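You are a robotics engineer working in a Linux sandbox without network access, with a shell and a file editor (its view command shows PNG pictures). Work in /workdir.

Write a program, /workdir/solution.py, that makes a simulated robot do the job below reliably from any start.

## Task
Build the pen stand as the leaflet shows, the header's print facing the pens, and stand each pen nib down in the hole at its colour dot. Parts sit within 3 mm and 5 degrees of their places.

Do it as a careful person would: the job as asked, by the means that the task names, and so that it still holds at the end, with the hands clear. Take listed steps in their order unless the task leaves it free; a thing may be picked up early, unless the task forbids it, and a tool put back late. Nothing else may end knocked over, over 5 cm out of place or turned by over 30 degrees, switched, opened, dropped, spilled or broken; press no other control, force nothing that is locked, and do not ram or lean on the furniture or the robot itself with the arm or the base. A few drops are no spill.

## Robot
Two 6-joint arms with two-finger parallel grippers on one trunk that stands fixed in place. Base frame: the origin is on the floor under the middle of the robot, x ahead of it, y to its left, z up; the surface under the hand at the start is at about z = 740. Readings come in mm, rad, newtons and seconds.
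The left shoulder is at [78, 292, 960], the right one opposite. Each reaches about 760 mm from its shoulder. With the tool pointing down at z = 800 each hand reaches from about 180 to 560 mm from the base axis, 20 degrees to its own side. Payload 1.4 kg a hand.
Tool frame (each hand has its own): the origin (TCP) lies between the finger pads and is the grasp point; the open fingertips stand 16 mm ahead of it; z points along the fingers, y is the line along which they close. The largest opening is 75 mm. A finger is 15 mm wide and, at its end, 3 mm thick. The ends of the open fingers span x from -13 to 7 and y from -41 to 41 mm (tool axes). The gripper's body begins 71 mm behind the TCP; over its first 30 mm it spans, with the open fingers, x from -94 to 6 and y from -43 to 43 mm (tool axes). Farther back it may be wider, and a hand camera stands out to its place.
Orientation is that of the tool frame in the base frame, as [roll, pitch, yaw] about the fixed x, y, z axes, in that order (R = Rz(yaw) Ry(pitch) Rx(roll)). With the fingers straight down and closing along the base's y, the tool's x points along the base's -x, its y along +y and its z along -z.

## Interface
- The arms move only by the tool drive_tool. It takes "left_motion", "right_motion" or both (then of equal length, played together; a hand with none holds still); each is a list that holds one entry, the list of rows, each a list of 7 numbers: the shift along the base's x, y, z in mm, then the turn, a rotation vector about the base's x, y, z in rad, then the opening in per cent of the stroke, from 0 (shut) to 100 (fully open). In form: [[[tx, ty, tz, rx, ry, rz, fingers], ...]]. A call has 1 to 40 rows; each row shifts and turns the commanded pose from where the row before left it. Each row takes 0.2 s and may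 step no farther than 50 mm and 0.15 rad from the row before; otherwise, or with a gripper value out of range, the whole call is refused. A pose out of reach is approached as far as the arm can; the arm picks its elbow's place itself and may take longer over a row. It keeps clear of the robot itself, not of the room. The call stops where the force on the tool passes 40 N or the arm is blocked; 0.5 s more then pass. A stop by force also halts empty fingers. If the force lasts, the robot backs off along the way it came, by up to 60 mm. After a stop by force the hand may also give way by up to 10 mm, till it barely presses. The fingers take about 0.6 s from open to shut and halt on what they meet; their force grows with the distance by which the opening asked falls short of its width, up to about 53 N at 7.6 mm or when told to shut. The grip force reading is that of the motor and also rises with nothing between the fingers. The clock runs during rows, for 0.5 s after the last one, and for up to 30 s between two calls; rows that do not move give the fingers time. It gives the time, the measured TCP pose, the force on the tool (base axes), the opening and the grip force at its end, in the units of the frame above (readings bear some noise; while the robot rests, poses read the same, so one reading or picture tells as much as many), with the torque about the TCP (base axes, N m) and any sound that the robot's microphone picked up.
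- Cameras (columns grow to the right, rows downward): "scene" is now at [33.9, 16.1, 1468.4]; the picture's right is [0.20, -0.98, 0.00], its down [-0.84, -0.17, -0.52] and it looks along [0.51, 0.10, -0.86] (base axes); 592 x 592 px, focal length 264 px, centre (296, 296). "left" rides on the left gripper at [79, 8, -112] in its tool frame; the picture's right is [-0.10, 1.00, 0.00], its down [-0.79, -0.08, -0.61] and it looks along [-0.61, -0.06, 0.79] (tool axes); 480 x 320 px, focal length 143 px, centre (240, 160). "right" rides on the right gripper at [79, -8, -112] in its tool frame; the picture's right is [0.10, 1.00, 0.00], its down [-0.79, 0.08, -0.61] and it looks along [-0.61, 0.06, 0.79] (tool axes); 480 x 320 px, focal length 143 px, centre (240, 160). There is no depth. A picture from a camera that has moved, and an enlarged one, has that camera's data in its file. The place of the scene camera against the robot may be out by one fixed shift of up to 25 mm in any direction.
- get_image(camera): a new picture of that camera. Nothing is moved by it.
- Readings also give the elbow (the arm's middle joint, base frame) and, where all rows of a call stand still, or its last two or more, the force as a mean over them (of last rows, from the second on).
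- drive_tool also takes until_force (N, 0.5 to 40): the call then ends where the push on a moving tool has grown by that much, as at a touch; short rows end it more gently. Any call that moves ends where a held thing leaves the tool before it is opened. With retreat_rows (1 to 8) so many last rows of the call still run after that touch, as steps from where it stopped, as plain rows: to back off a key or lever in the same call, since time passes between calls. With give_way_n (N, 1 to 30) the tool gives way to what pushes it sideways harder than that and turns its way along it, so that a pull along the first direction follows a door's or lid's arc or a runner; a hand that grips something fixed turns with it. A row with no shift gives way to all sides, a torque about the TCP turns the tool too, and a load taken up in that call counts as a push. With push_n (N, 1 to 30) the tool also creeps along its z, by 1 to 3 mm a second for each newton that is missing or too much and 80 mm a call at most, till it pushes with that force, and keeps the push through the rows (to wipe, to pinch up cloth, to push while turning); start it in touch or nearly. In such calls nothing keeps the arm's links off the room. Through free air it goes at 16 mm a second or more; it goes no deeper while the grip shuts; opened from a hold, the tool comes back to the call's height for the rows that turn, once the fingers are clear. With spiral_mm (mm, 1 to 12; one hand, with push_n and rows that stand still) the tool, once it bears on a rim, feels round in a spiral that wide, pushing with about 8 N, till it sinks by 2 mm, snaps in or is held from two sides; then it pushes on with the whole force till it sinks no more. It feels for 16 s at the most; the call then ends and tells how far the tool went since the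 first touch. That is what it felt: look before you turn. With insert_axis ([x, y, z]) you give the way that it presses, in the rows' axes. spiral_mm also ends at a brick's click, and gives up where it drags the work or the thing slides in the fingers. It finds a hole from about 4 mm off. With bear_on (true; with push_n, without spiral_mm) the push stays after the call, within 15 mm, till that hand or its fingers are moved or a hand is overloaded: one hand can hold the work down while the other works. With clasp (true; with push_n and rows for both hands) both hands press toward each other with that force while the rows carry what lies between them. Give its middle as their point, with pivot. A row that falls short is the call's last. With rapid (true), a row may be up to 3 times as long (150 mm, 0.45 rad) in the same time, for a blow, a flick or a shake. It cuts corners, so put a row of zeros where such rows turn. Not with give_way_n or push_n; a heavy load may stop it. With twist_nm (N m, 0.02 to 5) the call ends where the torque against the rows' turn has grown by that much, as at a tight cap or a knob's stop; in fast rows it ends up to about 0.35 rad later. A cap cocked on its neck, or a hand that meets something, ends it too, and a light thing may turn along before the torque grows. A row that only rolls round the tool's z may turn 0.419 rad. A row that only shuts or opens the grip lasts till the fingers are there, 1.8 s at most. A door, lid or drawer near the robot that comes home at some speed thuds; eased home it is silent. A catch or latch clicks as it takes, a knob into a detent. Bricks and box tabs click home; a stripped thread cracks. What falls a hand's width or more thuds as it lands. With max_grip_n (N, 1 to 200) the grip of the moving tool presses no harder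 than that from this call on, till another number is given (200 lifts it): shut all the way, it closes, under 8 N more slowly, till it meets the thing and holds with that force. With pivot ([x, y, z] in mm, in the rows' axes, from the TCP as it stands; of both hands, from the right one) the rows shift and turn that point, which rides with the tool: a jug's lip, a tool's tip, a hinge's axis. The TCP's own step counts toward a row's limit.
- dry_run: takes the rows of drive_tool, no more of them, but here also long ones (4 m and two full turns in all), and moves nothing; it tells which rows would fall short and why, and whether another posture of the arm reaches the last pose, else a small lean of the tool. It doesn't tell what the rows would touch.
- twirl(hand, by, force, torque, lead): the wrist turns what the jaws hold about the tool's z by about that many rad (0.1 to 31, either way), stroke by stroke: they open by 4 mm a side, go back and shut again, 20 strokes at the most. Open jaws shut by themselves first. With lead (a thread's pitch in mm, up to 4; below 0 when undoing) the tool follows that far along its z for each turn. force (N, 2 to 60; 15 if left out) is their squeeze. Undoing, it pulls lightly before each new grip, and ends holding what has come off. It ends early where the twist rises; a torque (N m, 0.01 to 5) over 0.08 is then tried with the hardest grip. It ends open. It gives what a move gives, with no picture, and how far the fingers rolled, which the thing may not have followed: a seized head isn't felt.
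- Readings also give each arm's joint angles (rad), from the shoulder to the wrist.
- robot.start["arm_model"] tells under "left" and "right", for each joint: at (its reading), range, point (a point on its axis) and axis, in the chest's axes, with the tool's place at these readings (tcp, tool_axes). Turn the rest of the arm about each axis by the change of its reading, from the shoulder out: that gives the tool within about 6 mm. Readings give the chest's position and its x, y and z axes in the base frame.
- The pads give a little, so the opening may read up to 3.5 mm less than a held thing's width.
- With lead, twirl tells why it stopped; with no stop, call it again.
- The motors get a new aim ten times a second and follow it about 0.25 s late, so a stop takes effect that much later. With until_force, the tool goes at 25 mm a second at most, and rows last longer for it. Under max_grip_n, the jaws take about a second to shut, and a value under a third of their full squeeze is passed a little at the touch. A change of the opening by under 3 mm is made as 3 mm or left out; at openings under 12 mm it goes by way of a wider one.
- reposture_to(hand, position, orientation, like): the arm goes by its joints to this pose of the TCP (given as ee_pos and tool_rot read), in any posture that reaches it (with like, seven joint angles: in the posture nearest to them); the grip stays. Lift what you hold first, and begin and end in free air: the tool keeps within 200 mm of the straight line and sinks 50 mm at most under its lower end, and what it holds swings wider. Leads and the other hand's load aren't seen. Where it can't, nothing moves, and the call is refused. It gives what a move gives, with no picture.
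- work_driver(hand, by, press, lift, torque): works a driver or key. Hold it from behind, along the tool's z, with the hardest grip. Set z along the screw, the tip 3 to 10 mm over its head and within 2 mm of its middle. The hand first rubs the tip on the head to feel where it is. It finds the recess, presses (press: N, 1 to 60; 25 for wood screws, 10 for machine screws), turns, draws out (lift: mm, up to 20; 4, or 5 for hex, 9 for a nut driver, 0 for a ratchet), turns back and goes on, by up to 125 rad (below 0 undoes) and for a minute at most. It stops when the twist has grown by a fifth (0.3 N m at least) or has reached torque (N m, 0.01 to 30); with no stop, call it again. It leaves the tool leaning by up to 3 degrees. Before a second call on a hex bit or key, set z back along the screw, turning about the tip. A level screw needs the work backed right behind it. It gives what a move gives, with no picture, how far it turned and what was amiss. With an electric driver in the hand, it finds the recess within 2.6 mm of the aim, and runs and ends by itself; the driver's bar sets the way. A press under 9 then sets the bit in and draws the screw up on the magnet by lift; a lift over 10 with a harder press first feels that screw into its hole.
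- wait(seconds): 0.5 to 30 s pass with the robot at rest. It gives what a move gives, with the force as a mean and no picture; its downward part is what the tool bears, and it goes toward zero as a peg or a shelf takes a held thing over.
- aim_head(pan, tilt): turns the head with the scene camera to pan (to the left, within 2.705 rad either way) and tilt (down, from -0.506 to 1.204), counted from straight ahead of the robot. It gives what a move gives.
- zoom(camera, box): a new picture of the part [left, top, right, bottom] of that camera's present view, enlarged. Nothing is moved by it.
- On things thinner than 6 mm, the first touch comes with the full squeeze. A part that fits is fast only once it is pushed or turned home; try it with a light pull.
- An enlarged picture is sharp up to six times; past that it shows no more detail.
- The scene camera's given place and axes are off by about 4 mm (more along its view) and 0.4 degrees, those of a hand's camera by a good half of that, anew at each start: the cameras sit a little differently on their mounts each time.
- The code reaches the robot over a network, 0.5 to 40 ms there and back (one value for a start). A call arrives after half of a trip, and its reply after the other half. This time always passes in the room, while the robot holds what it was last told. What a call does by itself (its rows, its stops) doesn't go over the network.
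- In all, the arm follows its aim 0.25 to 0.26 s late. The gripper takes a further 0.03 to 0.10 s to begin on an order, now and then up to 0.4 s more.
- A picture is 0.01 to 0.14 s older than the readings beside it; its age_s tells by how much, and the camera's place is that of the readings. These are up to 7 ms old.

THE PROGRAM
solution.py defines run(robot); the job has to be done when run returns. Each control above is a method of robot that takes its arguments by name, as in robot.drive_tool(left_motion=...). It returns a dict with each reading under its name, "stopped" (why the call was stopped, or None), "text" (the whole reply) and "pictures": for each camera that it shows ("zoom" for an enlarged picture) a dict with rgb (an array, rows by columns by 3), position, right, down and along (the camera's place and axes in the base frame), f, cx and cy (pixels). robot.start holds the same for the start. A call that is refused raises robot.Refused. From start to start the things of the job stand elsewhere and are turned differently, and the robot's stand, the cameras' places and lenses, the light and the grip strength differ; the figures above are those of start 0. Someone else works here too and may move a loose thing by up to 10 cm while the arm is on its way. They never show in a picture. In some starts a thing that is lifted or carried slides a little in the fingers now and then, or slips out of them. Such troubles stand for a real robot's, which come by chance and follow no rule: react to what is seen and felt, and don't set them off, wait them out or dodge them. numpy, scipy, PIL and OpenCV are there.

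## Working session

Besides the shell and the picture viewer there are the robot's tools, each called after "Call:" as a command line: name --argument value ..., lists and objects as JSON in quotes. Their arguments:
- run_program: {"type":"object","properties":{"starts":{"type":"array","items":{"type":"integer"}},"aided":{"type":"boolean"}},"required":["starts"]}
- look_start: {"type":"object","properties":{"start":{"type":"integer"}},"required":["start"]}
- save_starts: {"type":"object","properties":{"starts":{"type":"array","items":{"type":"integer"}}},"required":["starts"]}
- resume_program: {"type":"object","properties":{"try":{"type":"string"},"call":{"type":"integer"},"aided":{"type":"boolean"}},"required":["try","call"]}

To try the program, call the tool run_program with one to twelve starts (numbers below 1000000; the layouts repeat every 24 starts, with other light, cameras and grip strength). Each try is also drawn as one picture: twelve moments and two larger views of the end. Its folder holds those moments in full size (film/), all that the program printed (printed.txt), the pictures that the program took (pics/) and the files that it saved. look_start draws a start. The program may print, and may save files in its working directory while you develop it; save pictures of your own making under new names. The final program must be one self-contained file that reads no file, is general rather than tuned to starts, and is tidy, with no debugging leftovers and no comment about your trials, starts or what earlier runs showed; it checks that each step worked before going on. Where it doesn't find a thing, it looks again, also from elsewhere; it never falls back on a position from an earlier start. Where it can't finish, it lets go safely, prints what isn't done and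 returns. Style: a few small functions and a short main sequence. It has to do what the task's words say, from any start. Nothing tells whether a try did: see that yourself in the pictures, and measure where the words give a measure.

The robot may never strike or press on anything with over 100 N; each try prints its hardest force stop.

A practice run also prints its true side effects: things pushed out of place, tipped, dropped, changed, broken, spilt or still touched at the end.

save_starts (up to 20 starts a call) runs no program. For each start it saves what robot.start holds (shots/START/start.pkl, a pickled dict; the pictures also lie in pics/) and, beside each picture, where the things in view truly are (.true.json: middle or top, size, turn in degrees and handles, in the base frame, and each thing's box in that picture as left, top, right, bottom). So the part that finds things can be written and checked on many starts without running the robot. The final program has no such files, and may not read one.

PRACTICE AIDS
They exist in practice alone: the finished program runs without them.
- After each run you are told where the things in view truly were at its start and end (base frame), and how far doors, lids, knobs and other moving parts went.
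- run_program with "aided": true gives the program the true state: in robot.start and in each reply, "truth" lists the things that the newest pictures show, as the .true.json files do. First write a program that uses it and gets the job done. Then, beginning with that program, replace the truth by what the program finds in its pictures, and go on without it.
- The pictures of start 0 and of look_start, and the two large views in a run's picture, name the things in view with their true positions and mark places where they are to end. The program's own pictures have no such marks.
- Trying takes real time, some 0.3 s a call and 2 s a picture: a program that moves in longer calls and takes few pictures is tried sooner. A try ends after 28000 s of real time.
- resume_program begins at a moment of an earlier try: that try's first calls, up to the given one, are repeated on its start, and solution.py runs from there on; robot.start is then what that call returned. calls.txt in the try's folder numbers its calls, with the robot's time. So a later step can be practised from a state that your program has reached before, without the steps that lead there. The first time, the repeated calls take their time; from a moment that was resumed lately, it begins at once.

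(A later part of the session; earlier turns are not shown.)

```bash
cd /workdir && cat src/job.py
```

```text
# ---------------------------------------------------------------- gripping and placing

def lower(arm, T):
    """Lower the tool to T; where it meets a rim it lifts and tries again a little to the side. Tells whether it got there."""
    for shift in ((0, 0, 0), (0, 1.5, 0), (0, -1.5, 0), (1.5, 0, 0), (-1.5, 0, 0)):
        if any(shift):
            above = up(arm.T[2, 3] - T[2, 3] + 4) @ T
            arm.trace([above, above @ pose(shift), above @ pose(shift)], SHAKE)
        arm.slide(T @ pose(shift), 3, SHAKE)
        log('    lower', shift, p6(inv(T) @ arm.T), round(arm.T[2, 3] - T[2, 3], 1))  #DBG
        if arm.T[2, 3] - T[2, 3] < 3.2:
            return True
    return False


def surround(cell, arm, thing, grasp, opening):
    """Bring the open fingers round a thing, looking on the way."""
    arms = cell.arms if arm.other.load is thing else [arm]
    arm.grip(opening)
    go(cell, arm, arm.joints(thing.T @ grasp @ back(BACK)))
    measure(cell, arms, cell.group(thing))
    arm.settle(thing.T @ grasp @ back(14), 2)
    measure(cell, arms, cell.group(thing), around=apply(thing.T @ grasp, box(*[(-60, 60)] * 3).corners))
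    if thing in cell.parts:
        arm.settle(thing.T @ grasp, 1.3, tries=3)
    else:
        arm.settle(thing.T @ grasp @ back(7), 0.8)
        if not lower(arm, up(-1.5) @ thing.T @ grasp):
            raise Trouble(f'the fingers do not get round the rim of the {thing.name}')
    log('   at grasp', p6(inv(thing.T @ grasp) @ arm.T))  #DBG


def take_hold(cell, arm, thing, grasp, width, opening):
    surround(cell, arm, thing, grasp, opening)
    arm.grip(0)
    log('   width', thing.name, arm.width)  #DBG
    if not arm.holds(width):
        arm.grip(opening)
        raise Trouble(f'the fingers missed the {thing.name}')


def let_go(arm, opening):
    """Open a little, so that what was held comes to rest between the fingers; then open wide and draw back."""
    arm.relax()
    arm.load = None
    if opening > arm.width + 8:
        arm.grip(arm.width + 4.5)
    arm.grip(opening)
    arm.slide(arm.T @ back(BACK), 7, SHAKE)


def carry(part, plan):
    """From now on a part rides with the hand that has gripped it."""
    part.parent, part.local, part.doubt, plan.arm.load, plan.arm.plan = plan.arm, inv(plan.after), spread(0, 0), part, plan
    part.loosen((2, 0.7, 2), (0.8, 1.5, 0.8), plan.after)


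def pick(cell, part, plan):
    """Grip a part and lift it clear of its berth. Should that have to be done again, another grip is preferred."""
    arm, grip, berth = plan.arm, part.grips[plan.number], part.berth
    log('PICK', part.name, arm.hand, round(plan.ease, 2), p6(plan.before), plan.openings)  #DBG
    part.grips[plan.number] = grip._replace(merit=grip.merit - 0.1)
    take_hold(cell, arm, part, plan.before, plan.width, plan.openings[0])
    berth.parent, berth.local = part.parent, part.local @ plan.before @ inv(plan.after)
    carry(part, plan)
    for _ in range(2):
        short = berth.lift + offset(berth.T, part.T, part.guides)[1]
        if short > 8:
            arm.settle(up(short) @ arm.T, 4, pace=5, tries=2)
            measure(cell, [arm], [part])
            log('   in hand', p6(part.local @ plan.after), arm.width)  #DBG


def hand_over(cell, part):
    """Pass a part from one hand to the other in the air."""
    T, give, take = plan_handover(cell, part)
    log('HANDOVER', part.name, p6(T), give.arm.hand, p6(give.after), p6(take.after))  #DBG
    if not give.arm.load:
        pick(cell, part, give)
    park(cell, take.arm)
    go(cell, give.arm, give.arm.joints(T @ inv(part.local)))
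    go(cell, take.arm, take.arm.joints(part.T @ take.after @ back(FAR)), polite=True)
    take_hold(cell, take.arm, part, take.after, take.width, take.width + WIDE)
    carry(part, take)
    let_go(give.arm, give.width + 10)
    measure(cell, cell.arms, [part])
    log('   in hand', p6(part.local @ take.after), take.arm.width)  #DBG
    park(cell, give.arm)


def seat(cell, arm, part, slot):
    """Bring a held part over a slot by sight and lower it in."""
    def tool(height):
        return up(height) @ slot.T @ inv(part.local)

    def check(height):
        measure(cell, cell.arms, *[cell.group(holder) for holder in slot.chain()[1:]], [part])
        log('   part off', height, p6(inv(up(height) @ slot.T) @ part.T), 'in hand', p6(part.local @ arm.plan.after))  #DBG
        return offset(part.T, up(height) @ slot.T, part.guides)

    hover = slot.depth + 4
    for height in (slot.lift, hover, hover):
        part.stir(3)
        check(height)
        for n in range(4):
            arm.settle(tool(hover + 3 * (n == 0)), 1.2 if n == 0 else 0.6, apply(part.local, part.guides), pace=5, tries=3)
            if check(hover)[0] < (3 if not slot.parent else 0.9 if n else 0.5):
                break
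        if all(lower(arm, tool(h)) for h in np.linspace(slot.depth - 7, slot.fall, 1 + slot.depth // 30)):
            arm.slide(tool(slot.fall - 2), 3, SHAKE)
            aside, above = check(0)
            if not slot.parent or aside < 4.5 and above < slot.fall + 2.5:
                return
        arm.slide(tool(hover + 3), 4, SHAKE)
    raise Trouble(f'the {part.name} does not go in')


def deliver(cell, part, slot):
    """Put a part into a slot, with the other hand's camera looking on, and see that it sits there."""
    plan = plan_transfer(cell, part, slot)
    if not plan:
        raise Trouble(f'no hand can take the {part.name} there')
    arm = plan.arm
    if arm.load:
        part.local, arm.plan = inv(plan.after), plan
    else:
        pick(cell, part, plan)
    sabotage(cell, arm, part, slot)  #DBG
    go(cell, arm, arm.joints(slot.far() @ inv(part.local)))
    watch(cell, arm.other, part, slot)
    seat(cell, arm, part, slot)
    part.sit(slot)
    part.doubt = spread((0.7, 0.7, 1.5), np.multiply(part.wobble, 5) + 0.3) if slot.parent else spread((3, 3, 0.5), (0.5, 0.5, 2))
    let_go(arm, plan.openings[1])
    measure(cell, cell.arms, cell.group(part))
    log('SEATED', part.name, p6(inv(slot.local) @ part.local))  #DBG
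    if slot.parent and max(offset(part.local, slot.local, part.guides)) > 4:
        part.come_loose(part.T)
        raise Trouble(f'the {part.name} is not home')


# ---------------------------------------------------------------- the steps of the job

def slide(cell, thing, goal):
    """Pinch a thing's rim and slide it over the table, stroke by stroke."""
    marks = rect(0, 0, 150, 150, 0)
    for _ in range(5):
        if offset(thing.T, goal, marks)[0] < 6:
            return
        way = plan_glide(cell, thing, goal)
        stroke = way is not None and plan_stroke(cell, thing, way)
        if not stroke:
            break
        arm, (grasp, _, width), n = stroke
        opening = width + (WIDE if thing is cell.base else 5)
        log('STROKE', thing.name, arm.hand, p6(grasp), n, len(way), p6(way[n - 1]))  #DBG
        park(cell, arm.other)
        take_hold(cell, arm, thing, grasp, width, opening)
        arm.trace(way[:n] @ grasp, SHAKE)
        for attempt in range(3):
            thing.local, thing.doubt = level(arm.T @ inv(grasp)), on_table(4, 3) + spread(0.5, 0.3)
            measure(cell, [arm], cell.group(thing))
            log('   slid', p6(inv(way[n - 1]) @ thing.T))  #DBG
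            if attempt == 2 or n < len(way) or offset(thing.T, goal, marks)[0] < 3:
                break
            arm.slide(level(goal) @ inv(level(thing.T)) @ arm.intended(), 4, SHAKE)
        let_go(arm, opening)
        thing.local, thing.doubt = level(thing.T), on_table(2, 1)
        measure(cell, [arm], cell.group(thing))
    raise Trouble(f'the {thing.name} cannot be slid to where it is needed')


def arrange(cell):
    """Slide the base to where the arms can do all that is left, having moved the step block if it is in the way."""
    spot, wait = plan_layout(cell)
    if wait:
        deliver(cell, cell.block, wait)
    slide(cell, cell.base, spot)
    cell.arranged = True


def insert(cell, part):
    """Put a part into the stand; by way of another slot or of the other hand if no one grip will do."""
    if part is cell.header and part.parent is cell.rack:
        slide(cell, cell.rack, plan_rack(cell)[1])
    if not plan_transfer(cell, part, part.place):
        if slot := plan_detour(cell, part):
            deliver(cell, part, slot)
        else:
            hand_over(cell, part)
    deliver(cell, part, part.place)


def leans(cell):
    """Whether the header, which has play in its slot, has tipped out of the upright."""
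    return cell.header.parent is cell.base and offset(cell.header.T, cell.header.place.T, [(0, 0, 120)])[0] > 2.6


def straighten(cell):
    """Nudge a leaning header upright between the fingers, without gripping it."""
    header = cell.header
    for _ in range(2):
        plan = leans(cell) and plan_transfer(cell, header, header.place)
        if not plan:
            return
        log('STRAIGHTEN', plan.arm.hand, p6(inv(header.place.local) @ header.local), p6(plan.before), plan.openings)  #DBG
        surround(cell, plan.arm, header, plan.before, plan.openings[0])
        plan.arm.grip(plan.width + 4)
        plan.arm.settle(header.place.T @ plan.before, 1, pace=3)
        let_go(plan.arm, plan.openings[1])
        header.sit(header.place)
        header.stir(5)
        measure(cell, [plan.arm], cell.group(cell.base))
        log('   now', p6(inv(header.place.local) @ header.local))  #DBG


def match_pens(cell):
    """Give each pen the hole whose dot has its colour, and put the pens in the leaflet's order: the back row first."""
    park(cell, *cell.arms)
    for holder in (cell.base, cell.tray):
        measure(cell, [], cell.group(holder))
    spots = [(cell.header, (x, -1.5, 126.5), 4) for x in BACK_HOLES] + [(cell.base, (x, -70, 11), 3) for x in FRONT_HOLES]
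    spots = [apply(thing.T, np.add(p, [r * np.array([np.cos(a), 0, np.sin(a)]) for a in range(12)])) for thing, p, r in spots]
    caps = [apply(pen.T, [(0, 0, z) for z in range(124, 143, 2)]) for pen in cell.pens]
    dots, tints = ([view.colour(points) for view in [cell.shoot(cell.eye, np.vstack(sets))] for points in sets] for sets in (spots, caps))
    log('dots', np.round(dots).tolist(), 'caps', np.round(tints).tolist())  #DBG
    cost = norm(np.array([chroma(c) for c in dots])[:, None] - [chroma(c) for c in tints])
    order, holes = linear_sum_assignment(cost)[1], [pen.place for pen in cell.pens]
    log('order', order, cost.round(2).tolist())  #DBG
    cell.parts[6:] = cell.pens = [cell.pens[k] for k in order]
    for pen, k, hole in zip(cell.pens, order, holes):
        pen.tint, pen.place = tints[k], hole


def withdraw(cell, arm):
    """Bring a hand out from among the things, with its load if it still has one."""
    with contextlib.suppress(Trouble):
        arm.relax()
    if arm.load and not arm.holds(arm.plan.width):
        arm.load.come_loose(AWAY)
        arm.load = None
    if not arm.load and arm.opening < 12:
        arm.grip(arm.width + 8)
    if arm.room(arm.q, cell.obstacles(arm.load)) < 8:
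        with contextlib.suppress(Trouble):
            arm.slide(up(arm.load.place.depth + 10) @ arm.T if arm.load else arm.T @ back(30), 6, SHAKE)


def take_stock(cell):
    """Clear the view, and learn where everything is."""
    if cell.backdrop:
        for arm in cell.arms:
            withdraw(cell, arm)
        park(cell, *cell.arms)
        review(cell)
    else:
        survey(cell)
    for arm in cell.arms:
        if not arm.calibrated:
            calibrate(cell, arm)


def missing(cell):
    return [part for part in cell.parts if part.parent is not cell.base]


def build(cell):
    """Do what is left of the job, in the leaflet's order."""
    take_stock(cell)
    if cell.block in missing(cell) and not (cell.arranged and ease_of_building(cell, 0.03)):
        arrange(cell)
    while todo := missing(cell):
        checkpoint(cell)  #DBG
        straighten(cell)
        if todo[0].tint is None:
            match_pens(cell)
        else:
            insert(cell, todo[0])
    checkpoint(cell)  #DBG
    straighten(cell)
    park(cell, *cell.arms)
    review(cell)
    log('END', *(f'\n   {p.name} {p6(inv(p.place.local) @ p.local)}' for p in cell.parts))  #DBG


def put_away(cell, arm):
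    """Put what a hand holds back where it came from. Failing that, lower it till it meets something and let it go."""
    with contextlib.suppress(Trouble):
        deliver(cell, arm.load, arm.load.berth)
    if arm.load:
        with contextlib.suppress(Trouble):
            while (room := arm.room(arm.q, cell.obstacles(arm.load))) > 2:
                arm.slide(up(-room) @ arm.intended(), 5)
        let_go(arm, arm.width + 10)


def give_up(cell):
    """Empty the hands and take them away."""
    for arm in cell.arms:
        with contextlib.suppress(Trouble, cell.robot.Refused):
            withdraw(cell, arm)
            if arm.load:
                put_away(cell, arm)
            park(cell, arm)
    print('Not done:', ', '.join(part.name for part in missing(cell)) or 'the last check')


def run(robot):
    robot = Counting(robot)  #DBG
    cell = Cell(robot)
    restore(cell)  #DBG
    attempts = collections.Counter()
    while attempts[len(missing(cell))] < 6:
        attempts[len(missing(cell))] += 1
        try:
            build(cell)
            if not missing(cell) and not leans(cell):
                return print('The pen stand is built and filled.')
        except (Trouble, robot.Refused) as trouble:
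            print(f'Taking stock, as {trouble}.')
            log('TROUBLE', trouble, 'call', robot.n)  #DBG
    give_up(cell)
```

```bash
cd /workdir && cat src/plan.py
```

```text
# ---------------------------------------------------------------- choosing grips, viewpoints and places

BACK, FAR, WIDE = 45, 90, 24
PARKED, LOOKOUT = np.array([(-1.0, -0.06, 1.77, 1.44, 1.57, -0.13), (0.41, -0.09, 1.58, 1.41, 1.62, 0.2)])
SLIDES = [pose((0, 0, -8), ry(a)) for a in (-0.12, 0.12)]
Transfer = collections.namedtuple('Transfer', 'ease arm number width before after openings')


def stations(T, grasps, far):
    """The tool's poses round its grips on a thing at T: at them, drawn back from them, and as the thing is lifted to far."""
    return np.stack([T @ grasps, T @ grasps @ back(BACK), up((far - T)[..., 2, 3].mean() / 2) @ T @ grasps, far @ grasps])


def fits(arm, qs, opening, obstacles, own=None, snug=False):
    """Whether the arm has room at each of these joint readings, also from the thing that it grips if that is given.

    Snug fingers may brush what is beside them.
    """
    floor, least = (TABLE - 3.5, -1.5) if snug else (TABLE - 1.8, 1.9)
    for q in qs:
        fingers, palm, links = arm.solids(q, opening)
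        if (fingers[:, :16, 2].min() < floor or gap(fingers, obstacles[1:], 3) < least or gap(palm, obstacles, 8) < 7
                or gap(links[1:], obstacles, 11) < 10 or own is not None and gap(np.concatenate([palm, links[2:]]), own, 7) < 6):
            return False
    return True


def transfers(cell, part, slot):
    """The ways to take a part and put it in a slot, best first. The slot should stay in reach if the part slides in the fingers.

    Before and after are the tool's poses in the part's frame at the two ends; they differ by a turn that doesn't show.
    """
    obstacles, options, arms, choice = cell.obstacles(part), [], cell.arms, part.grips
    ends = [(part.T, up(part.berth.lift) @ part.T), (up(slot.fall) @ slot.T, slot.far())]
    if part.parent in arms:
        arms, choice, ends[0] = [part.parent], [Grip(inv(part.local), 0, part.parent.plan.width)], ends[1]
    grasps, merits, widths = map(np.array, zip(*choice))
    qs = {(arm, k): arm.joints(stations(T, part.turns @ grasps[:, None], far)) for arm in arms for k, (T, far) in enumerate(ends)}
    for arm in arms:
        ease = np.minimum(slack(qs[arm, 0]).min(0)[:, :, None], slack(qs[arm, 1]).min(0)[:, None])
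        travel = np.abs(qs[arm, 0][0][:, :, None] - qs[arm, 1][0][:, None]).sum(-1)
        slid = slack(arm.joints(np.stack([T @ part.turns @ grasps[:, None] @ slide for T in ends[1] for slide in SLIDES]))).min(0)
        worth = np.minimum(ease, 0.25) * np.where(slid > 0.03, 1, 0.4)[:, None]
        score = worth + merits[:, None, None] - 0.015 * travel
        options += [(score[n], worth[n], arm, *n) for n in zip(*np.nonzero(ease > 0.04))]

    @functools.cache
    def play(arm, g, turn, k):
        """By how much the fingers can open at that end."""
        at, own, snug = qs[arm, k][:, g, turn], part.shape.at(ends[k][0]), k == 0 and part.fallen and not part.parent
        extras = (10, WIDE, 50) if fits(arm, at[[0, 2, 3]], widths[g], obstacles, None, snug) else ()
        return max([0, *itertools.takewhile(lambda e: fits(arm, at[:2], min(widths[g] + e, STROKE), obstacles, own, snug), extras)])

    for least, (_, ease, arm, g, i, j) in itertools.product((WIDE, 10), sorted(options, key=lambda option: -option[0])):
        if play(arm, g, j, 1) and play(arm, g, i, 0) >= least:
            openings = widths[g] + play(arm, g, i, 0), widths[g] + play(arm, g, j, 1)
            yield Transfer(ease, arm, g, widths[g], part.turns[i] @ grasps[g], part.turns[j] @ grasps[g], openings)


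def plan_transfer(cell, part, slot):
    return next(transfers(cell, part, slot), None)


def overhang(cell, thing, T):
    """How far a thing in a pose stands out over the table's front edge, at the worst."""
    return cell.front - apply(T, thing.shape.corners)[..., 0].min()


def table_slots(cell, part, obstacles):
    """Places for a part on the table, in the scene camera's sight. The near ones that have much room come first."""
    here, others, ranked = apply(part.T, part.shape.middle), [t for t in cell.things if t is not part], []
    for x, y, rest in itertools.product(range(245, 570, 25), range(-320, 420, 35), part.rests):
        for yaw in np.arange(0, 2 * np.pi / (1 + (len(part.turns) == 2)), np.pi / 4):
            T = flat(x, y, yaw) @ rest
            room = gap(part.shape.at(T), obstacles, 45)
            if room > 12 and overhang(cell, part, T) < 0 and not hidden(cell.eye.T[:3, 3], apply(T, part.guides), others).any():
                ranked.append((norm((x, y) - here[:2]) / 20 - room, len(ranked), Slot(T)))
    return [slot for *_, slot in sorted(ranked)]


def plan_detour(cell, part):
    """A slot to put a part in meanwhile, from which a new grip takes it to its place."""
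    known = [part.berth] * (part.parent in cell.arms) + [part.origin] * (part.fallen and part is not cell.block)
    spare = table_slots(cell, part, cell.obstacles(part)[1:])[:500] if part.fallen or part is cell.block else []
    for slot in known + spare:
        with supposing(cell):
            part.sit(slot)
            onward = plan_transfer(cell, part, part.place)
        if onward and (onward.ease > 0.1 or slot in known) and plan_transfer(cell, part, slot):
            return slot
    return None


def can_meet(cell, part, T, give, take):
    """Whether the two hands have room for their grips on a part at T, and for coming and going."""
    def solids(plan, distance, extra):
        return np.concatenate(plan.arm.solids(plan.arm.joints(T @ plan.after @ back(distance)), plan.width + extra))

    holding, going, taking, coming = solids(give, 0, 0), solids(give, BACK, 10), solids(take, 0, WIDE), solids(take, BACK, WIDE)
    obstacles = cell.obstacles(part)
    return (gap(holding, taking, 7) > 6 and gap(going, taking, 7) > 6 and gap(holding, coming) > 30 and gap(part.shape.at(T), obstacles) > 39
            and all(plan.arm.room(plan.arm.joints(T @ plan.after @ back(d)), obstacles) > 39 for plan in (give, take) for d in (0, FAR)))


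def plan_handover(cell, part):
    """A pose in the air at which one hand can pass a part to the other, and the plans of the two hands."""
    def holds(slot):
        return [plan for plan in transfers(cell, part, slot) if (plan.before == plan.after).all()]

    gives = [part.parent.plan._replace(after=inv(part.local))] if part.parent in cell.arms else holds(Slot(up(40) @ part.T))
    with supposing(cell):
        part.sit(part.place)
        takes = holds(part.place)
    pairs = [(i + j, give, take) for i, give in enumerate(gives) for j, take in enumerate(takes) if give.arm is not take.arm]
    poses = np.stack([pose(np.random.uniform((350, -150, 900), (520, 250, 1100)), R) for R in Rot.random(4000).as_matrix()])
    for _, *plans in sorted(pairs, key=lambda pair: pair[0])[:1000]:
        qs = np.stack([plan.arm.joints(poses @ plan.after @ back(d)) for plan in plans for d in (0, FAR)])
        ease = slack(qs).min(0)
        for n in np.argsort(0.02 * np.abs(qs - LOOKOUT).sum((0, 2)) - np.minimum(ease, 0.3) - (ease > 0.15))[:6]:
            if ease[n] > 0.15 and can_meet(cell, part, poses[n], *plans):
                return poses[n], *plans
    raise Trouble(f'no hand can take the {part.name} to its place')


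def glide(A, B, turn):
    """Poses on the table from A to B, turning by the given angle."""
    n = 2 + int(max(norm(B[:3, 3] - A[:3, 3]) / 6, abs(turn) / 0.05))
    return np.stack([flat(*(A[:2, 3] + t * (B[:2, 3] - A[:2, 3])), yaw_of(A) + t * turn) for t in np.linspace(0, 1, n)])


def plan_glide(cell, thing, goal):
    """A free way over the table for a thing to a goal, straight or by way of a place to turn at, or None."""
    start, obstacles = thing.T, cell.obstacles(*cell.group(thing))[1:]
    need = min(10, gap(thing.shape.at(start), obstacles) - 1)
    turn = wrap(yaw_of(goal) - yaw_of(start))
    for turn in [turn] + [turn - np.sign(turn) * 2 * np.pi] * int(abs(turn) > 2):
        ways = [glide(start, goal, turn)]
        for dx, dy in sorted(itertools.product(range(-75, 76, 25), repeat=2), key=norm):
            A, B = (flat(*(start[:2, 3] + goal[:2, 3]) / 2 + (dx, dy), yaw_of(T)) for T in (start, goal))
            ways.append(np.concatenate([glide(start, A, 0), glide(A, B, turn), glide(B, goal, 0)]))
        for way in ways:
            if all(gap(thing.shape.at(T), obstacles, 11) >= need and overhang(cell, thing, T) < 45 for T in [*way[::8], *way]):
                return way
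    return None


def plan_stroke(cell, thing, way):
    """The grip that slides a thing farthest along a way, as (arm, grip, how many of its poses), or None."""
    obstacles, options, best = cell.obstacles(*cell.group(thing)), [], None
    for arm in [arm for arm in cell.arms if not arm.load]:
        qs = arm.joints(stations(way[:, None], np.stack([grip.pose for grip in thing.grips]), up(30) @ way[:, None]))
        ease = np.minimum.accumulate(slack(qs).min(0))
        options += [(n / len(way) + min(ease[n - 1, g], 0.2) + thing.grips[g].merit, arm, thing.grips[g], qs[:2, :n, g])
                    for g, n in enumerate((ease > 0.06).sum(0)) if n > 1]
    for _, arm, grip, qs in sorted(options, key=lambda option: -option[0]):
        owns = (np.concatenate([t.shape.at(T @ inv(thing.T) @ t.T) for t in cell.group(thing)]) for T in way)
        n = next((i for i, own in zip(range(qs.shape[1]), owns) if not fits(arm, qs[:, i], grip.width + WIDE, obstacles, own)), qs.shape[1])
        if n > (best[2] if best else 1):
            best = arm, grip, n
        if n == qs.shape[1]:
            break
    return best


@contextlib.contextmanager
def supposing(cell):
    """Things may be moved about in thought; afterwards they are back where they were."""
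    saved = [dict(vars(thing)) for thing in cell.things]
    try:
        yield
    finally:
        for thing, state in zip(cell.things, saved):
            vars(thing).update(state)


def plan_rack(cell):
    """Where the rack should stand for the header to be in reach, as (ease, pose). It is moved as little as will do."""
    rack, here, home, best = cell.rack, cell.rack.T, cell.rack.home, (0, cell.rack.T)
    moves = [flat(home[0, 3] - d, home[1, 3], yaw_of(home) + np.radians(a)) for d in (0, 28) for a in (19, -19)]
    with supposing(cell):
        for rack.local in [here] + moves:
            if rack.local is here or gap(rack.shape.at(rack.T), cell.obstacles(*cell.group(rack))[1:]) > 8:
                plan = plan_transfer(cell, cell.header, cell.header.place)
                if plan and plan[0] > best[0] + 0.02:
                    best = plan[0], rack.local
                if best[0] > 0.09:
                    break
    return best


def ease_of_building(cell, least):
    """How far from their limits the joints can stay while the parts go into the stand; nought if that is too little."""
    worst = 0.2
    with supposing(cell):
        for part in cell.parts:
            if part.parent is cell.base:
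                continue
            if part.parent in cell.arms:
                part.sit(part.berth)
            if part.local is AWAY or part.fallen:
                ease = worst
            elif part is cell.header and part.parent is cell.rack:
                ease, T = plan_rack(cell)
                ease *= 1 if T is cell.rack.local else 0.45
            else:
                ease = (plan_transfer(cell, part, part.place) or [0])[0]
            worst = min(worst, ease)
            if worst < least:
                log('   no plan for', part.name)  #DBG
                return 0
            part.sit(part.place)
    return worst


def plan_base(cell):
    """Where the base should stand for the arms to do it all, as (ease, pose)."""
    base, here, best = cell.base, cell.base.T, (0, None)
    others, fixed = cell.obstacles(*cell.group(base))[1:], cell.obstacles(*cell.group(base), cell.block)[len(ROOM):]

    def cost(T):
        away = norm(T[:2, 3] - here[:2, 3]) / 200 + abs(wrap(yaw_of(T) + 1.5)) * 2 + norm((T[:2, 3] - (400, 40)) / (100, 200))
        return away - gap(base.shape.at(T), fixed, 90) / 60 - 0.6 * (T is here)

    spots = [flat(x, y, np.radians(yaw)) for x in range(320, 481, 20) for y in range(-100, 201, 20) for yaw in range(-102, -65, 9)]
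    spots = sorted([here] + [T for T in spots if gap(base.shape.at(T), others) > 12 and overhang(cell, base, T) < 20], key=cost)
    for n, T in enumerate(spots[:300]):
        with supposing(cell):
            base.local = T
            ease = ease_of_building(cell, best[0] + 0.01)
        log('   layout', p6(T), round(ease, 2))  #DBG
        if ease and (T is here or plan_glide(cell, base, T) is not None):
            best = ease, T
        if best[0] > max(0.15 - 0.002 * n, 0.03):
            break
    return best


def plan_layout(cell):
    """Where the base should stand, and where the step block should wait if it is in the way."""
    base, block = cell.base, cell.block
    ease, spot = plan_base(cell)
    if ease < 0.05:
        with supposing(cell):
            block.local = AWAY
            better, goal = plan_base(cell)
            way = plan_glide(cell, base, goal) if better > ease + 0.03 else None
        if way is not None:
            swept = np.concatenate([cell.obstacles(block)[1:]] + [base.shape.at(T) for T in way[::-2]])
            for wait in table_slots(cell, block, swept)[:60]:
                with supposing(cell):
                    if plan_transfer(cell, block, wait):
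                        block.local, base.local = wait.local, goal
                        if ease_of_building(cell, ease + 0.03):
                            return goal, wait
    if spot is None:
        raise Trouble('there is no place for the base from which the arms reach everything')
    return spot, None


def information(cell, camera, part):
    """What an enlarged picture from a camera would tell of a part's pose against the stand."""
    view = View(cell.lenses[camera.name], camera)
    J = np.vstack([Edges(view, b, cell.scene(), [part, camera]).J for b in [part] + cell.group(cell.base)])
    H = 4 * J.T @ J + np.linalg.inv(block_diag(spread(1e3, 1e3), spread(3, 0.5)))
    return H[:6, :6] - H[:6, 6:] @ np.linalg.solve(H[6:, 6:], H[6:, :6])


def plan_watch(cell, arm, part, slot):
    """Joint readings from which an arm's camera best sees a part, and how it stands to a slot if the other arm holds it."""
    worker, start, options = arm.other, arm.q, [arm.q]
    stops = [worker.q] + ([worker.joints(slot.T @ inv(part.local))] if slot else [])
    obstacles = np.concatenate([cell.obstacles()] + [solids for q in stops for solids in worker.solids(q, STROKE)])
    target = apply(up(slot.depth) @ slot.T if slot else part.T, part.guides).mean(0)
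    turns = np.stack([rz(roll) @ rx(side) @ ry(0.21) for roll in np.linspace(-1.5, 1.5, 7) for side in (-0.5, 0, 0.5)])
    for bearing, slope, distance in itertools.product(np.radians(range(-150, 151, 25)), np.radians((35, 52, 68)), (240, 320)):
        sight = rz(bearing) @ ry(-slope) @ DOWN
        qs = arm.joints(np.stack([pose(target - distance * sight[:, 2] - R @ arm.mount[:3, 3], R) for R in sight @ turns]))
        qs = sorted(qs[slack(qs) > 0.12], key=lambda q: np.abs(q - start).sum())
        options += list(itertools.islice((q for q in qs[:8] if arm.room(q, obstacles) > 38), 1))
    known = information(cell, cell.eye, part) + information(cell, worker.camera, part) + np.linalg.inv(spread(3, 3))
    levers = [np.hstack([np.eye(3), np.cross(np.eye(3), guide).T])[:2 if slot else 3] for guide in part.guides]

    def blur(q):
        arm.assume(q)
        cov = np.linalg.inv(known + information(cell, arm.camera, part))
        arm.assume(start)
        return max(np.trace(A @ cov @ A.T) for A in levers) * (1 + 0.05 * np.abs(q - start).sum() + 0.4 * (q is not start))

    options = sorted(options[int(arm.room(start, obstacles) < 30):], key=blur)
    log('   watch', len(options), [round(blur(q) ** 0.5, 3) for q in options[:3]], options[0] is start)  #DBG
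    return options[:3]
```

```bash
cd /workdir && cat src/arm.py src/cell.py
```

```text
# ---------------------------------------------------------------- the arms

STROKE = 75.0
SHAKE, STICKING = 1.9, np.radians([0.1, 0.45, -0.45, 0.25, 0.4, 0.2])
LEVERS = np.array([450, 450, 380, 280, 220, 150])
CROSSBAR = box((-100, 162), (-430, 430), (860, 895))
ROOM = Shape(box((0, 1000), (-900, 900), (600, TABLE)), CROSSBAR, box((-60, 50), (-50, 50), (895, 1500)),
             box((0, 1000), (690, 900), (600, 1100)), box((0, 1000), (-900, -690), (600, 1100))).at(np.eye(4))


class Trouble(Exception):
    """A step went wrong and has to be begun again."""


def eased(n):
    t = np.arange(1, n + 1) / n
    return t * t * (3 - 2 * t)


def row_between(A, B):
    return np.r_[B[:3, 3] - A[:3, 3], rotvec(B[:3, :3] @ A[:3, :3].T)]


class Arm(Body):
    """An arm. As a body it is the tool where it truly stands: the readings, put right by six joint offsets and a shift."""

    def __init__(self, robot, hand):
        super().__init__(np.eye(4), palm_shape(-SIGN[hand]), name=hand + ' hand')
        self.robot, self.hand, self.q, self.opening, self.calibrated = robot, hand, None, STROKE, False
        self.other = self.load = self.plan = None
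        self.bias, self.doubt = np.zeros(9), np.diag(np.r_[np.radians([0.8, 0.5, 0.8, 2.5, 2.2, 2.5]), 15, 13, 4] ** 2)
        self.fingers = {side: Body(np.eye(4), finger_shape(side), self) for side in (-1, 1)}
        self.links = [Body(np.eye(4), shape) for shape in LINKS]
        self.read(robot.start)
        self.aim, self.trim, self.gain = self.reading, np.zeros(6), 0.85
        self.mount = inv(self.reading) @ camera_pose(robot.start['pictures'][hand])
        self.camera = Body(self.mount, parent=self, name=hand, doubt=spread((1.5, 1.5, 3.5), 0.1))

    def bodies(self):
        return [self, *self.fingers.values(), *self.links]

    def frames(self, q):
        return pose(self.bias[6:]) @ link_frames(self.hand, q + self.bias[:6])

    def joints(self, T):
        """The joint readings at which the tool truly stands at T."""
        return ik(self.hand, pose(-self.bias[6:]) @ T) - self.bias[:6]

    def read(self, reply):
        self.reading = pose(reply[self.hand + '_ee_pos'], Rot.from_euler('xyz', reply[self.hand + '_tool_rot']).as_matrix())
        self.width, q = reply[self.hand + '_gripper_width'], ik(self.hand, self.reading)
        moved = 0 if self.q is None else norm((q - self.q) * LEVERS)
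        self.doubt[:6, :6] += np.eye(6) * np.radians(1) ** 2 * (moved / 8000 + 0.004 * min(moved / 3, 1))
        self.assume(q)

    def stir(self, scale):
        self.doubt[:6, :6] += np.eye(6) * np.radians(0.04 * scale) ** 2

    def assume(self, q):
        """Put the arm's bodies where these joint readings have them."""
        self.q = q
        *links, _, self.local = self.frames(q)
        for body, T in zip(self.links, links):
            body.local = T
        for side, finger in self.fingers.items():
            finger.local = pose((0, side * self.width / 2, 0))

    def slopes(self):
        """How the tool moves, in its own axes, with each of the nine errors."""
        T = self.frames(self.q)[-1]
        turns = [twist(inv(T) @ self.frames(self.q + dq)[-1]) * 1e4 for dq in np.eye(6) / 1e4]
        return np.column_stack(turns + [np.r_[axis, 0, 0, 0] for axis in T[:3, :3]])

    def root(self):
        return self.slopes() @ np.linalg.cholesky(self.doubt)

    def learn(self, z, cov):
        L, J = np.linalg.cholesky(self.doubt), self.slopes()
        self.bias = self.bias + L @ z
        self.bias += L @ np.linalg.pinv(J @ L) @ twist(inv(self.frames(self.q)[-1]) @ self.local)
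        self.doubt = L @ cov @ L.T
        self.assume(self.q)

    def solids(self, q, opening):
        """The solids of the fingers, of the palm and of the links."""
        *links, _, T = self.frames(q)
        fingers = [f.shape.at(T @ pose((0, side * opening / 2, 0))) for side, f in self.fingers.items()]
        return np.concatenate(fingers), self.shape.at(T), np.concatenate([s.at(L) for s, L in zip(LINKS, links)])

    def room(self, q, obstacles):
        """How much room the arm and its load have at these joint readings."""
        fingers, palm, links = self.solids(q, self.width)
        hand = [fingers, palm] + ([self.load.shape.at(self.frames(q)[-1] @ self.load.local)] if self.load else [])
        return min(gap(np.concatenate(hand + [links[1:]]), obstacles, 60), gap(np.concatenate(hand), links[:2], 60))

    def play(self, path):
        """Drive through poses that are given as readings, and come to rest."""
        path = path + path[-1:] * 2
        for start in range(0, len(path), 40):
            poses = [self.aim] + path[start:start + 40]
            rows = [[*map(float, row_between(A, B)), self.opening / STROKE * 100] for A, B in zip(poses, poses[1:])]
            reply = self.robot.drive_tool(**{self.hand + '_motion': [rows]})
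            self.read(reply)
            self.other.read(reply)
            self.aim = poses[-1]
            short = next((reply[key] for key in reply if 'out of reach' in key), None)
            if short or reply['stopped']:
                self.halt(reply)
                raise Trouble(f'the {self.name} stopped: {reply["stopped"] or short}')

    def halt(self, reply):
        """Make the pose that the tool has got to the commanded one, as a stop does by itself."""
        self.aim, self.trim = self.reading, np.zeros(6)
        if not reply['stopped']:
            position, orientation, like = (list(reply[f'{self.hand}_{key}']) for key in ('ee_pos', 'tool_rot', 'joint angles'))
            self.read(self.robot.reposture_to(hand=self.hand, position=position, orientation=orientation, like=like))

    def sweep(self, route):
        """Move through joint readings, easing into each of them."""
        path = []
        for a, b in zip([ik(self.hand, self.aim)] + route, route):
            for n in itertools.count(2 + int(norm((b - a) * LEVERS) / 60)):
                poses = [fk(self.hand, a + t * (b - a)) for t in (0, *eased(n))]
                steps = np.array([row_between(A, B) for A, B in zip(poses, poses[1:])])
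                if norm(steps[:, :3]).max() < 42 and norm(steps[:, 3:]).max() < 0.135:
                    break
            path += poses[1:]
        self.trim, self.gain = np.zeros(6), 0.85
        self.play(path)

    def command(self, T, shake=0):
        """The pose to ask for so that the tool comes to T."""
        q = self.joints(T)
        if slack(q) < 0.015:
            raise Trouble(f'the {self.name} cannot reach there')
        return fk(self.hand, (q + self.trim + shake * STICKING).clip(LOW + 0.004, HIGH - 0.004))

    def intended(self):
        """The true pose that the tool is aiming at."""
        return self.frames(ik(self.hand, self.aim) - self.trim)[-1]

    def trace(self, poses, shake=0):
        """Move through true poses. Small shakes of the joints, which die away at the end, free them from their friction."""
        shakes = shake * np.r_[np.ones(len(poses)), 1, 0.9, 0.8, 0.7, 0.6, 0][:None if shake else len(poses)]
        shakes[::2] *= -1
        self.play([self.command(T, k) for T, k in zip([*poses] + [poses[-1]] * 6, shakes)])

    def slide(self, T, pace=10, shake=0):
        """Move straight to T by so many mm a row."""
        start = self.intended()
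        step = row_between(start, T)
        self.trace([blend(start, T, t) for t in eased(1 + int(max(norm(step[:3]), 300 * norm(step[3:])) / pace + 0.6))], shake)

    def settle(self, T, within, points=((0, 0, 16),), pace=10, tries=4):
        """Bring the tool to T until the given points, which ride with it, are within so many mm of their places."""
        for _ in range(tries):
            self.slide(T, pace, SHAKE)
            error = norm(apply(self.T, points) - apply(T, points)).max()
            log('    settle', self.hand, p6(inv(T) @ self.T), round(error, 1), np.degrees(self.trim))  #DBG
            if error < within:
                return
            self.trim, self.gain = (self.trim + self.gain * (self.joints(T) - self.q)).clip(-0.03, 0.03), max(0.55 * self.gain, 0.3)

    def grip(self, opening):
        self.opening = min(opening, STROKE)
        self.play([self.aim])

    def holds(self, width):
        return max(0.6, width - 4.5) < self.width < width + 3

    def relax(self):
        """Aim at the pose that the tool has, so that it presses on nothing."""
        self.slide(self.T)


class Router:
    """Finds joint readings that lead an arm to a goal in free, straight stretches. Near the two ends less margin will do."""

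    def __init__(self, arm, goal, obstacles, margin):
        self.arm, self.goal, self.obstacles, self.margin, self.rng = arm, goal, obstacles, margin, np.random.default_rng()
        self.ends = [(q, arm.room(q, obstacles) - 2) for q in (arm.q, goal)]

    def advance(self, a, b):
        """The share of a stretch that is free."""
        length, t = norm((b - a) * LEVERS) + 1e-6, 0
        while t < 1:
            q = a + t * (b - a)
            need = min([self.margin] + [room + 0.12 * norm((q - end) * LEVERS) for end, room in self.ends])
            spare = self.arm.room(q, self.obstacles) - need
            if spare < 0:
                return max(0, t - 25 / length)
            t += (7 + spare) / length
        return 1

    def grow(self, tree, target):
        way = min(tree, key=lambda w: norm((w[-1] - target) * LEVERS))
        t = self.advance(way[-1], target)
        if t > 0:
            tree.append(way + [way[-1] + t * (target - way[-1])])
        return t

    def explore(self):
        """Grow a random tree from each end until they meet."""
        trees = [[self.arm.q]], [[self.goal]]
        for i in range(700):
            tree, other = trees[i % 2], trees[1 - i % 2]
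            target = tree[self.rng.integers(len(tree))][-1] + self.rng.normal(size=6) / LEVERS * self.rng.uniform(20, 140)
            if self.grow(tree, target.clip(LOW + 0.06, HIGH - 0.06)) and self.grow(other, tree[-1][-1]) == 1:
                return self.shorten(trees[0][-1] + trees[1][-1][-2::-1])
        return None

    def shorten(self, route):
        """Cut corners, then leave out every stop that isn't needed."""
        for _ in range(12 if len(route) > 2 else 0):
            i, (s, t) = self.rng.integers(1, len(route) - 1), self.rng.uniform(0.2, 1, 2)
            a, b = route[i] + s * (route[i - 1] - route[i]), route[i] + t * (route[i + 1] - route[i])
            if self.advance(a, b) == 1:
                route[i:i + 1] = [a, b]
        stops = [0]
        while (here := stops[-1]) < len(route) - 1:
            stops.append(next(k for k in range(len(route) - 1, here, -1) if k == here + 1 or self.advance(route[here], route[k]) == 1))
        return [route[k] for k in stops]

    def cost(self, route):
        """The hand's way should be short and low, and stay well over the table."""
        P = np.array([fk(self.arm.hand, q)[:3, 3] for a, b in zip(route, route[1:]) for q in np.linspace(a, b, 8)])
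        return norm(np.diff(P, axis=0)).sum() + P[:, 2].max() + 3 * max(0, 350 - P[:, 0].min()) + 20 * len(route)

    def route(self):
        """The stops of the best of several ways, or None. A load is worth more tries."""
        if self.advance(self.arm.q, self.goal) == 1:
            return [self.goal]
        routes = list(itertools.takewhile(bool, (self.explore() for _ in range(12 if self.arm.load else 3))))
        return min(routes, key=self.cost)[1:] if routes else None


# ---------------------------------------------------------------- the things of the job

WHITE, GREEN, BLUE, WOOD = (200, 203, 210), (60, 145, 130), (92, 132, 152), (150, 112, 72)
TABLE_TOP = np.array(rect(450, 0, 560, 1000, TABLE) + rect(800, 0, 0, 600, 1010))
AWAY = pose((-3000, 0, 3000))
HALF_TURNS = np.stack([flat(0, 0, a, 0) for a in (0, np.pi)])
ALL_TURNS = np.stack([flat(0, 0, a, 0) for a in np.arange(24) * np.pi / 12])
Grip = collections.namedtuple('Grip', 'pose merit width')


def grips(width, points, turns, tilts, middle=(0, 0), depths=(16,), frame=np.eye(4)):
    """Tool poses on a thing, with the fingertips past the point by the depth. Upright, deep and near the middle is best."""
    return [Grip(frame @ pose(p, rz(turn) @ ry(-tilt) @ DOWN) @ back(16 - depth),
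                 np.log(depth + 3) / 4 - abs(tilt) / 8 - norm(p[:2] - middle) / 500, width)
            for p, turn, tilt, depth in itertools.product(np.array(points, float), np.radians(turns), np.radians(tilts), depths)]


def pinches(width, reach, points, turns):
    """Grips on a thin thing that has fallen on its side. The fingertips reach below the points, down to the table."""
    depths = {tilt: (reach - 6 * np.cos(np.radians(tilt))) / np.sin(np.radians(tilt)) for tilt in (52, 60, 68, 78, 90)}
    return [grip for tilt in depths for grip in grips(width, points, turns, (tilt, -tilt), points[0][:2], (depths[tilt],))]


class Slot(Body):
    """A place for a part, in a holder or on the table.

    The part comes to it from the approach. Over the last stretch, depth, it is guided; the very last bit, fall, it may slide by itself.
    """

    def __init__(self, local, holder=None, approach=(0, 0, 25), depth=10, fall=0):
        super().__init__(local, parent=holder)
        self.approach, self.lift, self.depth, self.fall = pose(approach), approach[2], depth, fall

    def far(self):
        return self.T @ inv(self.local) @ self.approach @ self.local


class Thing(Body):
    """Something on the table, with its colour and the ways to grip it."""

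    def __init__(self, name, shape, tint, grips=(), yaws=np.arange(0, 360, 7.5)):
        super().__init__(AWAY, shape, name=name)
        self.tint, self.grips, self.yaws, self.rests, self.fallen = tint, grips, yaws, [np.eye(4)], False

    def stir(self, scale):
        """Allow for what it may have moved since it was last seen."""
        if isinstance(self.parent, Arm):
            self.loosen(*scale * np.array([(1, 0.1, 1), (0.1, 0.5, 0.1)]), inv(self.local))
        elif self.parent:
            self.loosen(0.1 * scale, np.multiply(self.wobble, scale))
        elif self.fallen:
            self.loosen(0.7 * scale, 0.5 * scale, pose(self.shape.middle))
        else:
            self.loosen(*scale * np.array([(0.5, 0.5, 0.03), (0.02, 0.02, 0.2)]))


class Part(Thing):
    """A thing that goes from its berth to its place in the stand, led by its guides. Its turns leave it looking the same."""

    def __init__(self, name, shape, tint, grips, berth, place, guides, turns=HALF_TURNS[:1], wobble=0.03, rests=(), spares=()):
        super().__init__(name, shape, tint, grips)
        self.place, self.guides, self.turns, self.wobble, self.spares = place, np.array(guides, float), turns, wobble, list(spares)
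        self.lying = [pose(-R @ shape.middle * (1, 1, 0) - Z * (shape.corners @ R[2]).min(), R) for R in rests or [np.eye(3)]]
        self.origin = berth
        self.sit(berth)

    def sit(self, slot):
        self.parent, self.local, self.berth = slot.parent, slot.local, slot

    def come_loose(self, T):
        """It is in no slot: it may lie in any way, and may need other grips."""
        self.berth = Slot(self.berth.T, approach=(0, 0, self.place.depth + 15))
        self.grips, self.rests = self.grips + self.spares * (not self.fallen), self.lying
        self.parent, self.local, self.fallen = None, T, True


def make_holders():
    rims = range(-30, 31, 10)
    back_rim = grips(31, [(x, 55, 22) for x in (-40, 0, 40)], (0, 180), rims, depths=(6,))
    side_rims = grips(31, [(x, 18, 22) for x in (-82, 82)], (90, 270), rims, depths=(6,))
    return (Thing('base', base_shape(), WHITE, back_rim + side_rims),
            Thing('rack', slab(170, 170, 26, 1), WOOD, grips(22, [(x, -74, 26) for x in (-12, 8, 28)], (0, 180), rims, (0, -74), (8,))),
            Thing('plate rest', rest_shape(), WOOD), Thing('pen block', slab(220, 50, 40, 1), WOOD),
            Thing('leaflet', leaflet_shape(), WHITE, yaws=np.arange(-135, -45, 2)))


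def make_panel(side, base, rack):
    def faces(points, depth=16, most=45):
        return grips(5, points, (90, -90), range(-most, most + 1, 9), (0, 12), (depth,))
    return Part(('right' if side > 0 else 'left') + ' side panel', panel_shape(), WHITE,
                faces([(0, 28, 102), (0, 28, 110), (0, 28, 116), (0, 14, 96), (0, 42, 96)]) + faces([(0, 20, 98)], 28),
                Slot(flat(8, -60 if side > 0 else -5, side * np.pi / 2, 11), rack, (0, 0, 32), 15),
                Slot(pose((80 * side, -10, 7)), base, (0, 0, 34), 15), [(0, -40, 0), (0, 40, 0)],
                rests=[ry(np.pi / 2), ry(-np.pi / 2)], spares=pinches(52, 3, [(0, 28, 80), (0, 28, 95)], (0, 180)) + faces([(0, -34, 56)], most=63))


def make_block(base):
    def over(face):
        points = [(x, 0, 9) for x in (0, 20, -20, 40, -40)]
        return grips(42 + face % 2 * 4, points, (0,), range(-60, 61, 10), frame=pose((0, 0, 23), rx(face * np.pi / 2)))
    return Part('step block', block_shape(), GREEN, over(0), Slot(AWAY), Slot(pose((0, 18, 16)), base, (0, 0, 120), 6),
                rect(0, 0, 132, 42, 0), HALF_TURNS, rests=[rx(0), rx(np.pi / 2), rx(np.pi), ry(np.pi / 2)], spares=over(1) + over(2) + over(3))


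def make_header(base, rack):
    points = [(x, 0, z) for x in (0, 30, -30, 60, -60) for z in (222, 205, 190)] + [(x, 0, z) for x in (-62, 62) for z in (165, 135, 105)]
    return Part('header', header_shape(), WHITE, grips(3, points, (0, 180), range(-90, 91, 10)),
                Slot(pose((0, 54.5, 11), rx(-0.04)), rack, (0, 0, 24), 15), Slot(pose((0, 56, 7)), base, (0, 10, 29), 15),
                [(-60, 0, 0), (60, 0, 0)], wobble=(0.25, 0.03, 0.03), rests=[rx(np.pi / 2), rx(-np.pi / 2)])


def make_plate(name, holes, y, place, base, rest):
    points = [(s * x, 0, 3) for s in (1, -1) for x in (10, 35, 58, 68, 74, 80)]
    ends = grips(46, [(91.5, 0, 3)], (0,), (-4, 0), depths=(13,)) + grips(46, [(-98, 0, 2.5)], (0,), (47, 50, 53), depths=(13,))
    return Part(name, plate_shape(holes), BLUE, grips(46, points, (0,), range(-60, 61, 5), depths=(1.5, 3.5, 6, 9.5)) + ends,
                Slot(pose((0, y, 14)), rest), Slot(pose(place), base, (0, -12, 28), 10, 4), [(-80, 0, 0), (80, 0, 0)], HALF_TURNS)


def make_pen(x, hole, base, tray):
    return Part('pen', pen_shape(), None, grips(11, [(0, 0, 132)], (0,), range(0, 71, 10)), Slot(pose((x, 0, 6)), tray, (0, 0, 50), 34, 4),
                Slot(pose(hole), base, (0, 0, 98), 75, 4), [(0, 0, 0), (0, 0, 60)], ALL_TURNS, (0.25, 0.25, 0),
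                rests=[ry(np.pi / 2)], spares=pinches(11, 4.8, [(0, 0, z) for z in (132, 108, 74)], (0,)))


def chroma(rgb):
    return (np.array(rgb) + 12) / (np.sum(rgb) + 36)


def on_table(shift, turn):
    return spread((shift, shift, 0), (0, 0, turn))


class Cell:
    """The robot and everything round it, as far as it is known. The parts are in the leaflet's order."""

    def __init__(self, robot):
        self.robot, self.arms = robot, [Arm(robot, hand) for hand in SIGN]
        self.backdrop, self.front, self.arranged = None, None, False
        self.arms[0].other, self.arms[1].other = self.arms[::-1]
        base, rack, rest, tray, _ = holders = self.base, self.rack, self.rest, self.tray, self.leaflet = make_holders()
        holes = [(x, 18, 44) for x in BACK_HOLES] + [(x, -38, 4) for x in FRONT_HOLES]
        self.block, self.header = make_block(base), make_header(base, rack)
        self.pens = [make_pen(x, hole, base, tray) for x, hole in zip(SPARE_HOLES, holes)]
        self.parts = [make_panel(1, base, rack), make_panel(-1, base, rack), self.block, self.header,
                      make_plate('front plate', FRONT_HOLES, 40, (0, -38, 72), base, rest),
                      make_plate('back plate', BACK_HOLES, -40, (0, 18, 114), base, rest), *self.pens]
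        self.things, self.trunk = [*holders, *self.parts], Body(np.eye(4), Shape(CROSSBAR))
        self.lenses, T = robot.start['pictures'], camera_pose(robot.start['pictures']['scene'])
        self.head = Body(pose(T[:3, 3]), doubt=spread((0, 0, 14), (0.4, 0.4, 0)))
        self.eye = Body(pose(R=T[:3, :3]), parent=self.head, name='scene')

    def group(self, thing):
        """A thing and what it holds; or a part, its holder and the rest that is in there."""
        holder = thing.parent or thing
        return [thing] + [t for t in self.things if t is not thing and holder in (t, t.parent)]

    def scene(self):
        return [*self.things, *self.arms[0].bodies(), *self.arms[1].bodies(), self.trunk]

    def obstacles(self, *but):
        return np.concatenate([ROOM, solids_of([t for t in self.things if t not in but])])

    def shoot(self, camera, points, pad=8):
        """An enlarged picture of the given points."""
        whole = View(self.lenses[camera.name], camera)
        uv = whole.project(points).clip(0, whole.size)
        half = np.maximum(np.ptp(uv, axis=0) / 2 + pad, 40)
        half = np.minimum((half / whole.size).max(), 0.5) * whole.size
        middle = ((uv.min(0) + uv.max(0)) / 2).clip(half, whole.size - half)
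        reply = self.robot.zoom(camera=camera.name, box=[round(v) for v in (*(middle - half), *(middle + half))])
        return View(reply['pictures']['zoom'], camera)
```

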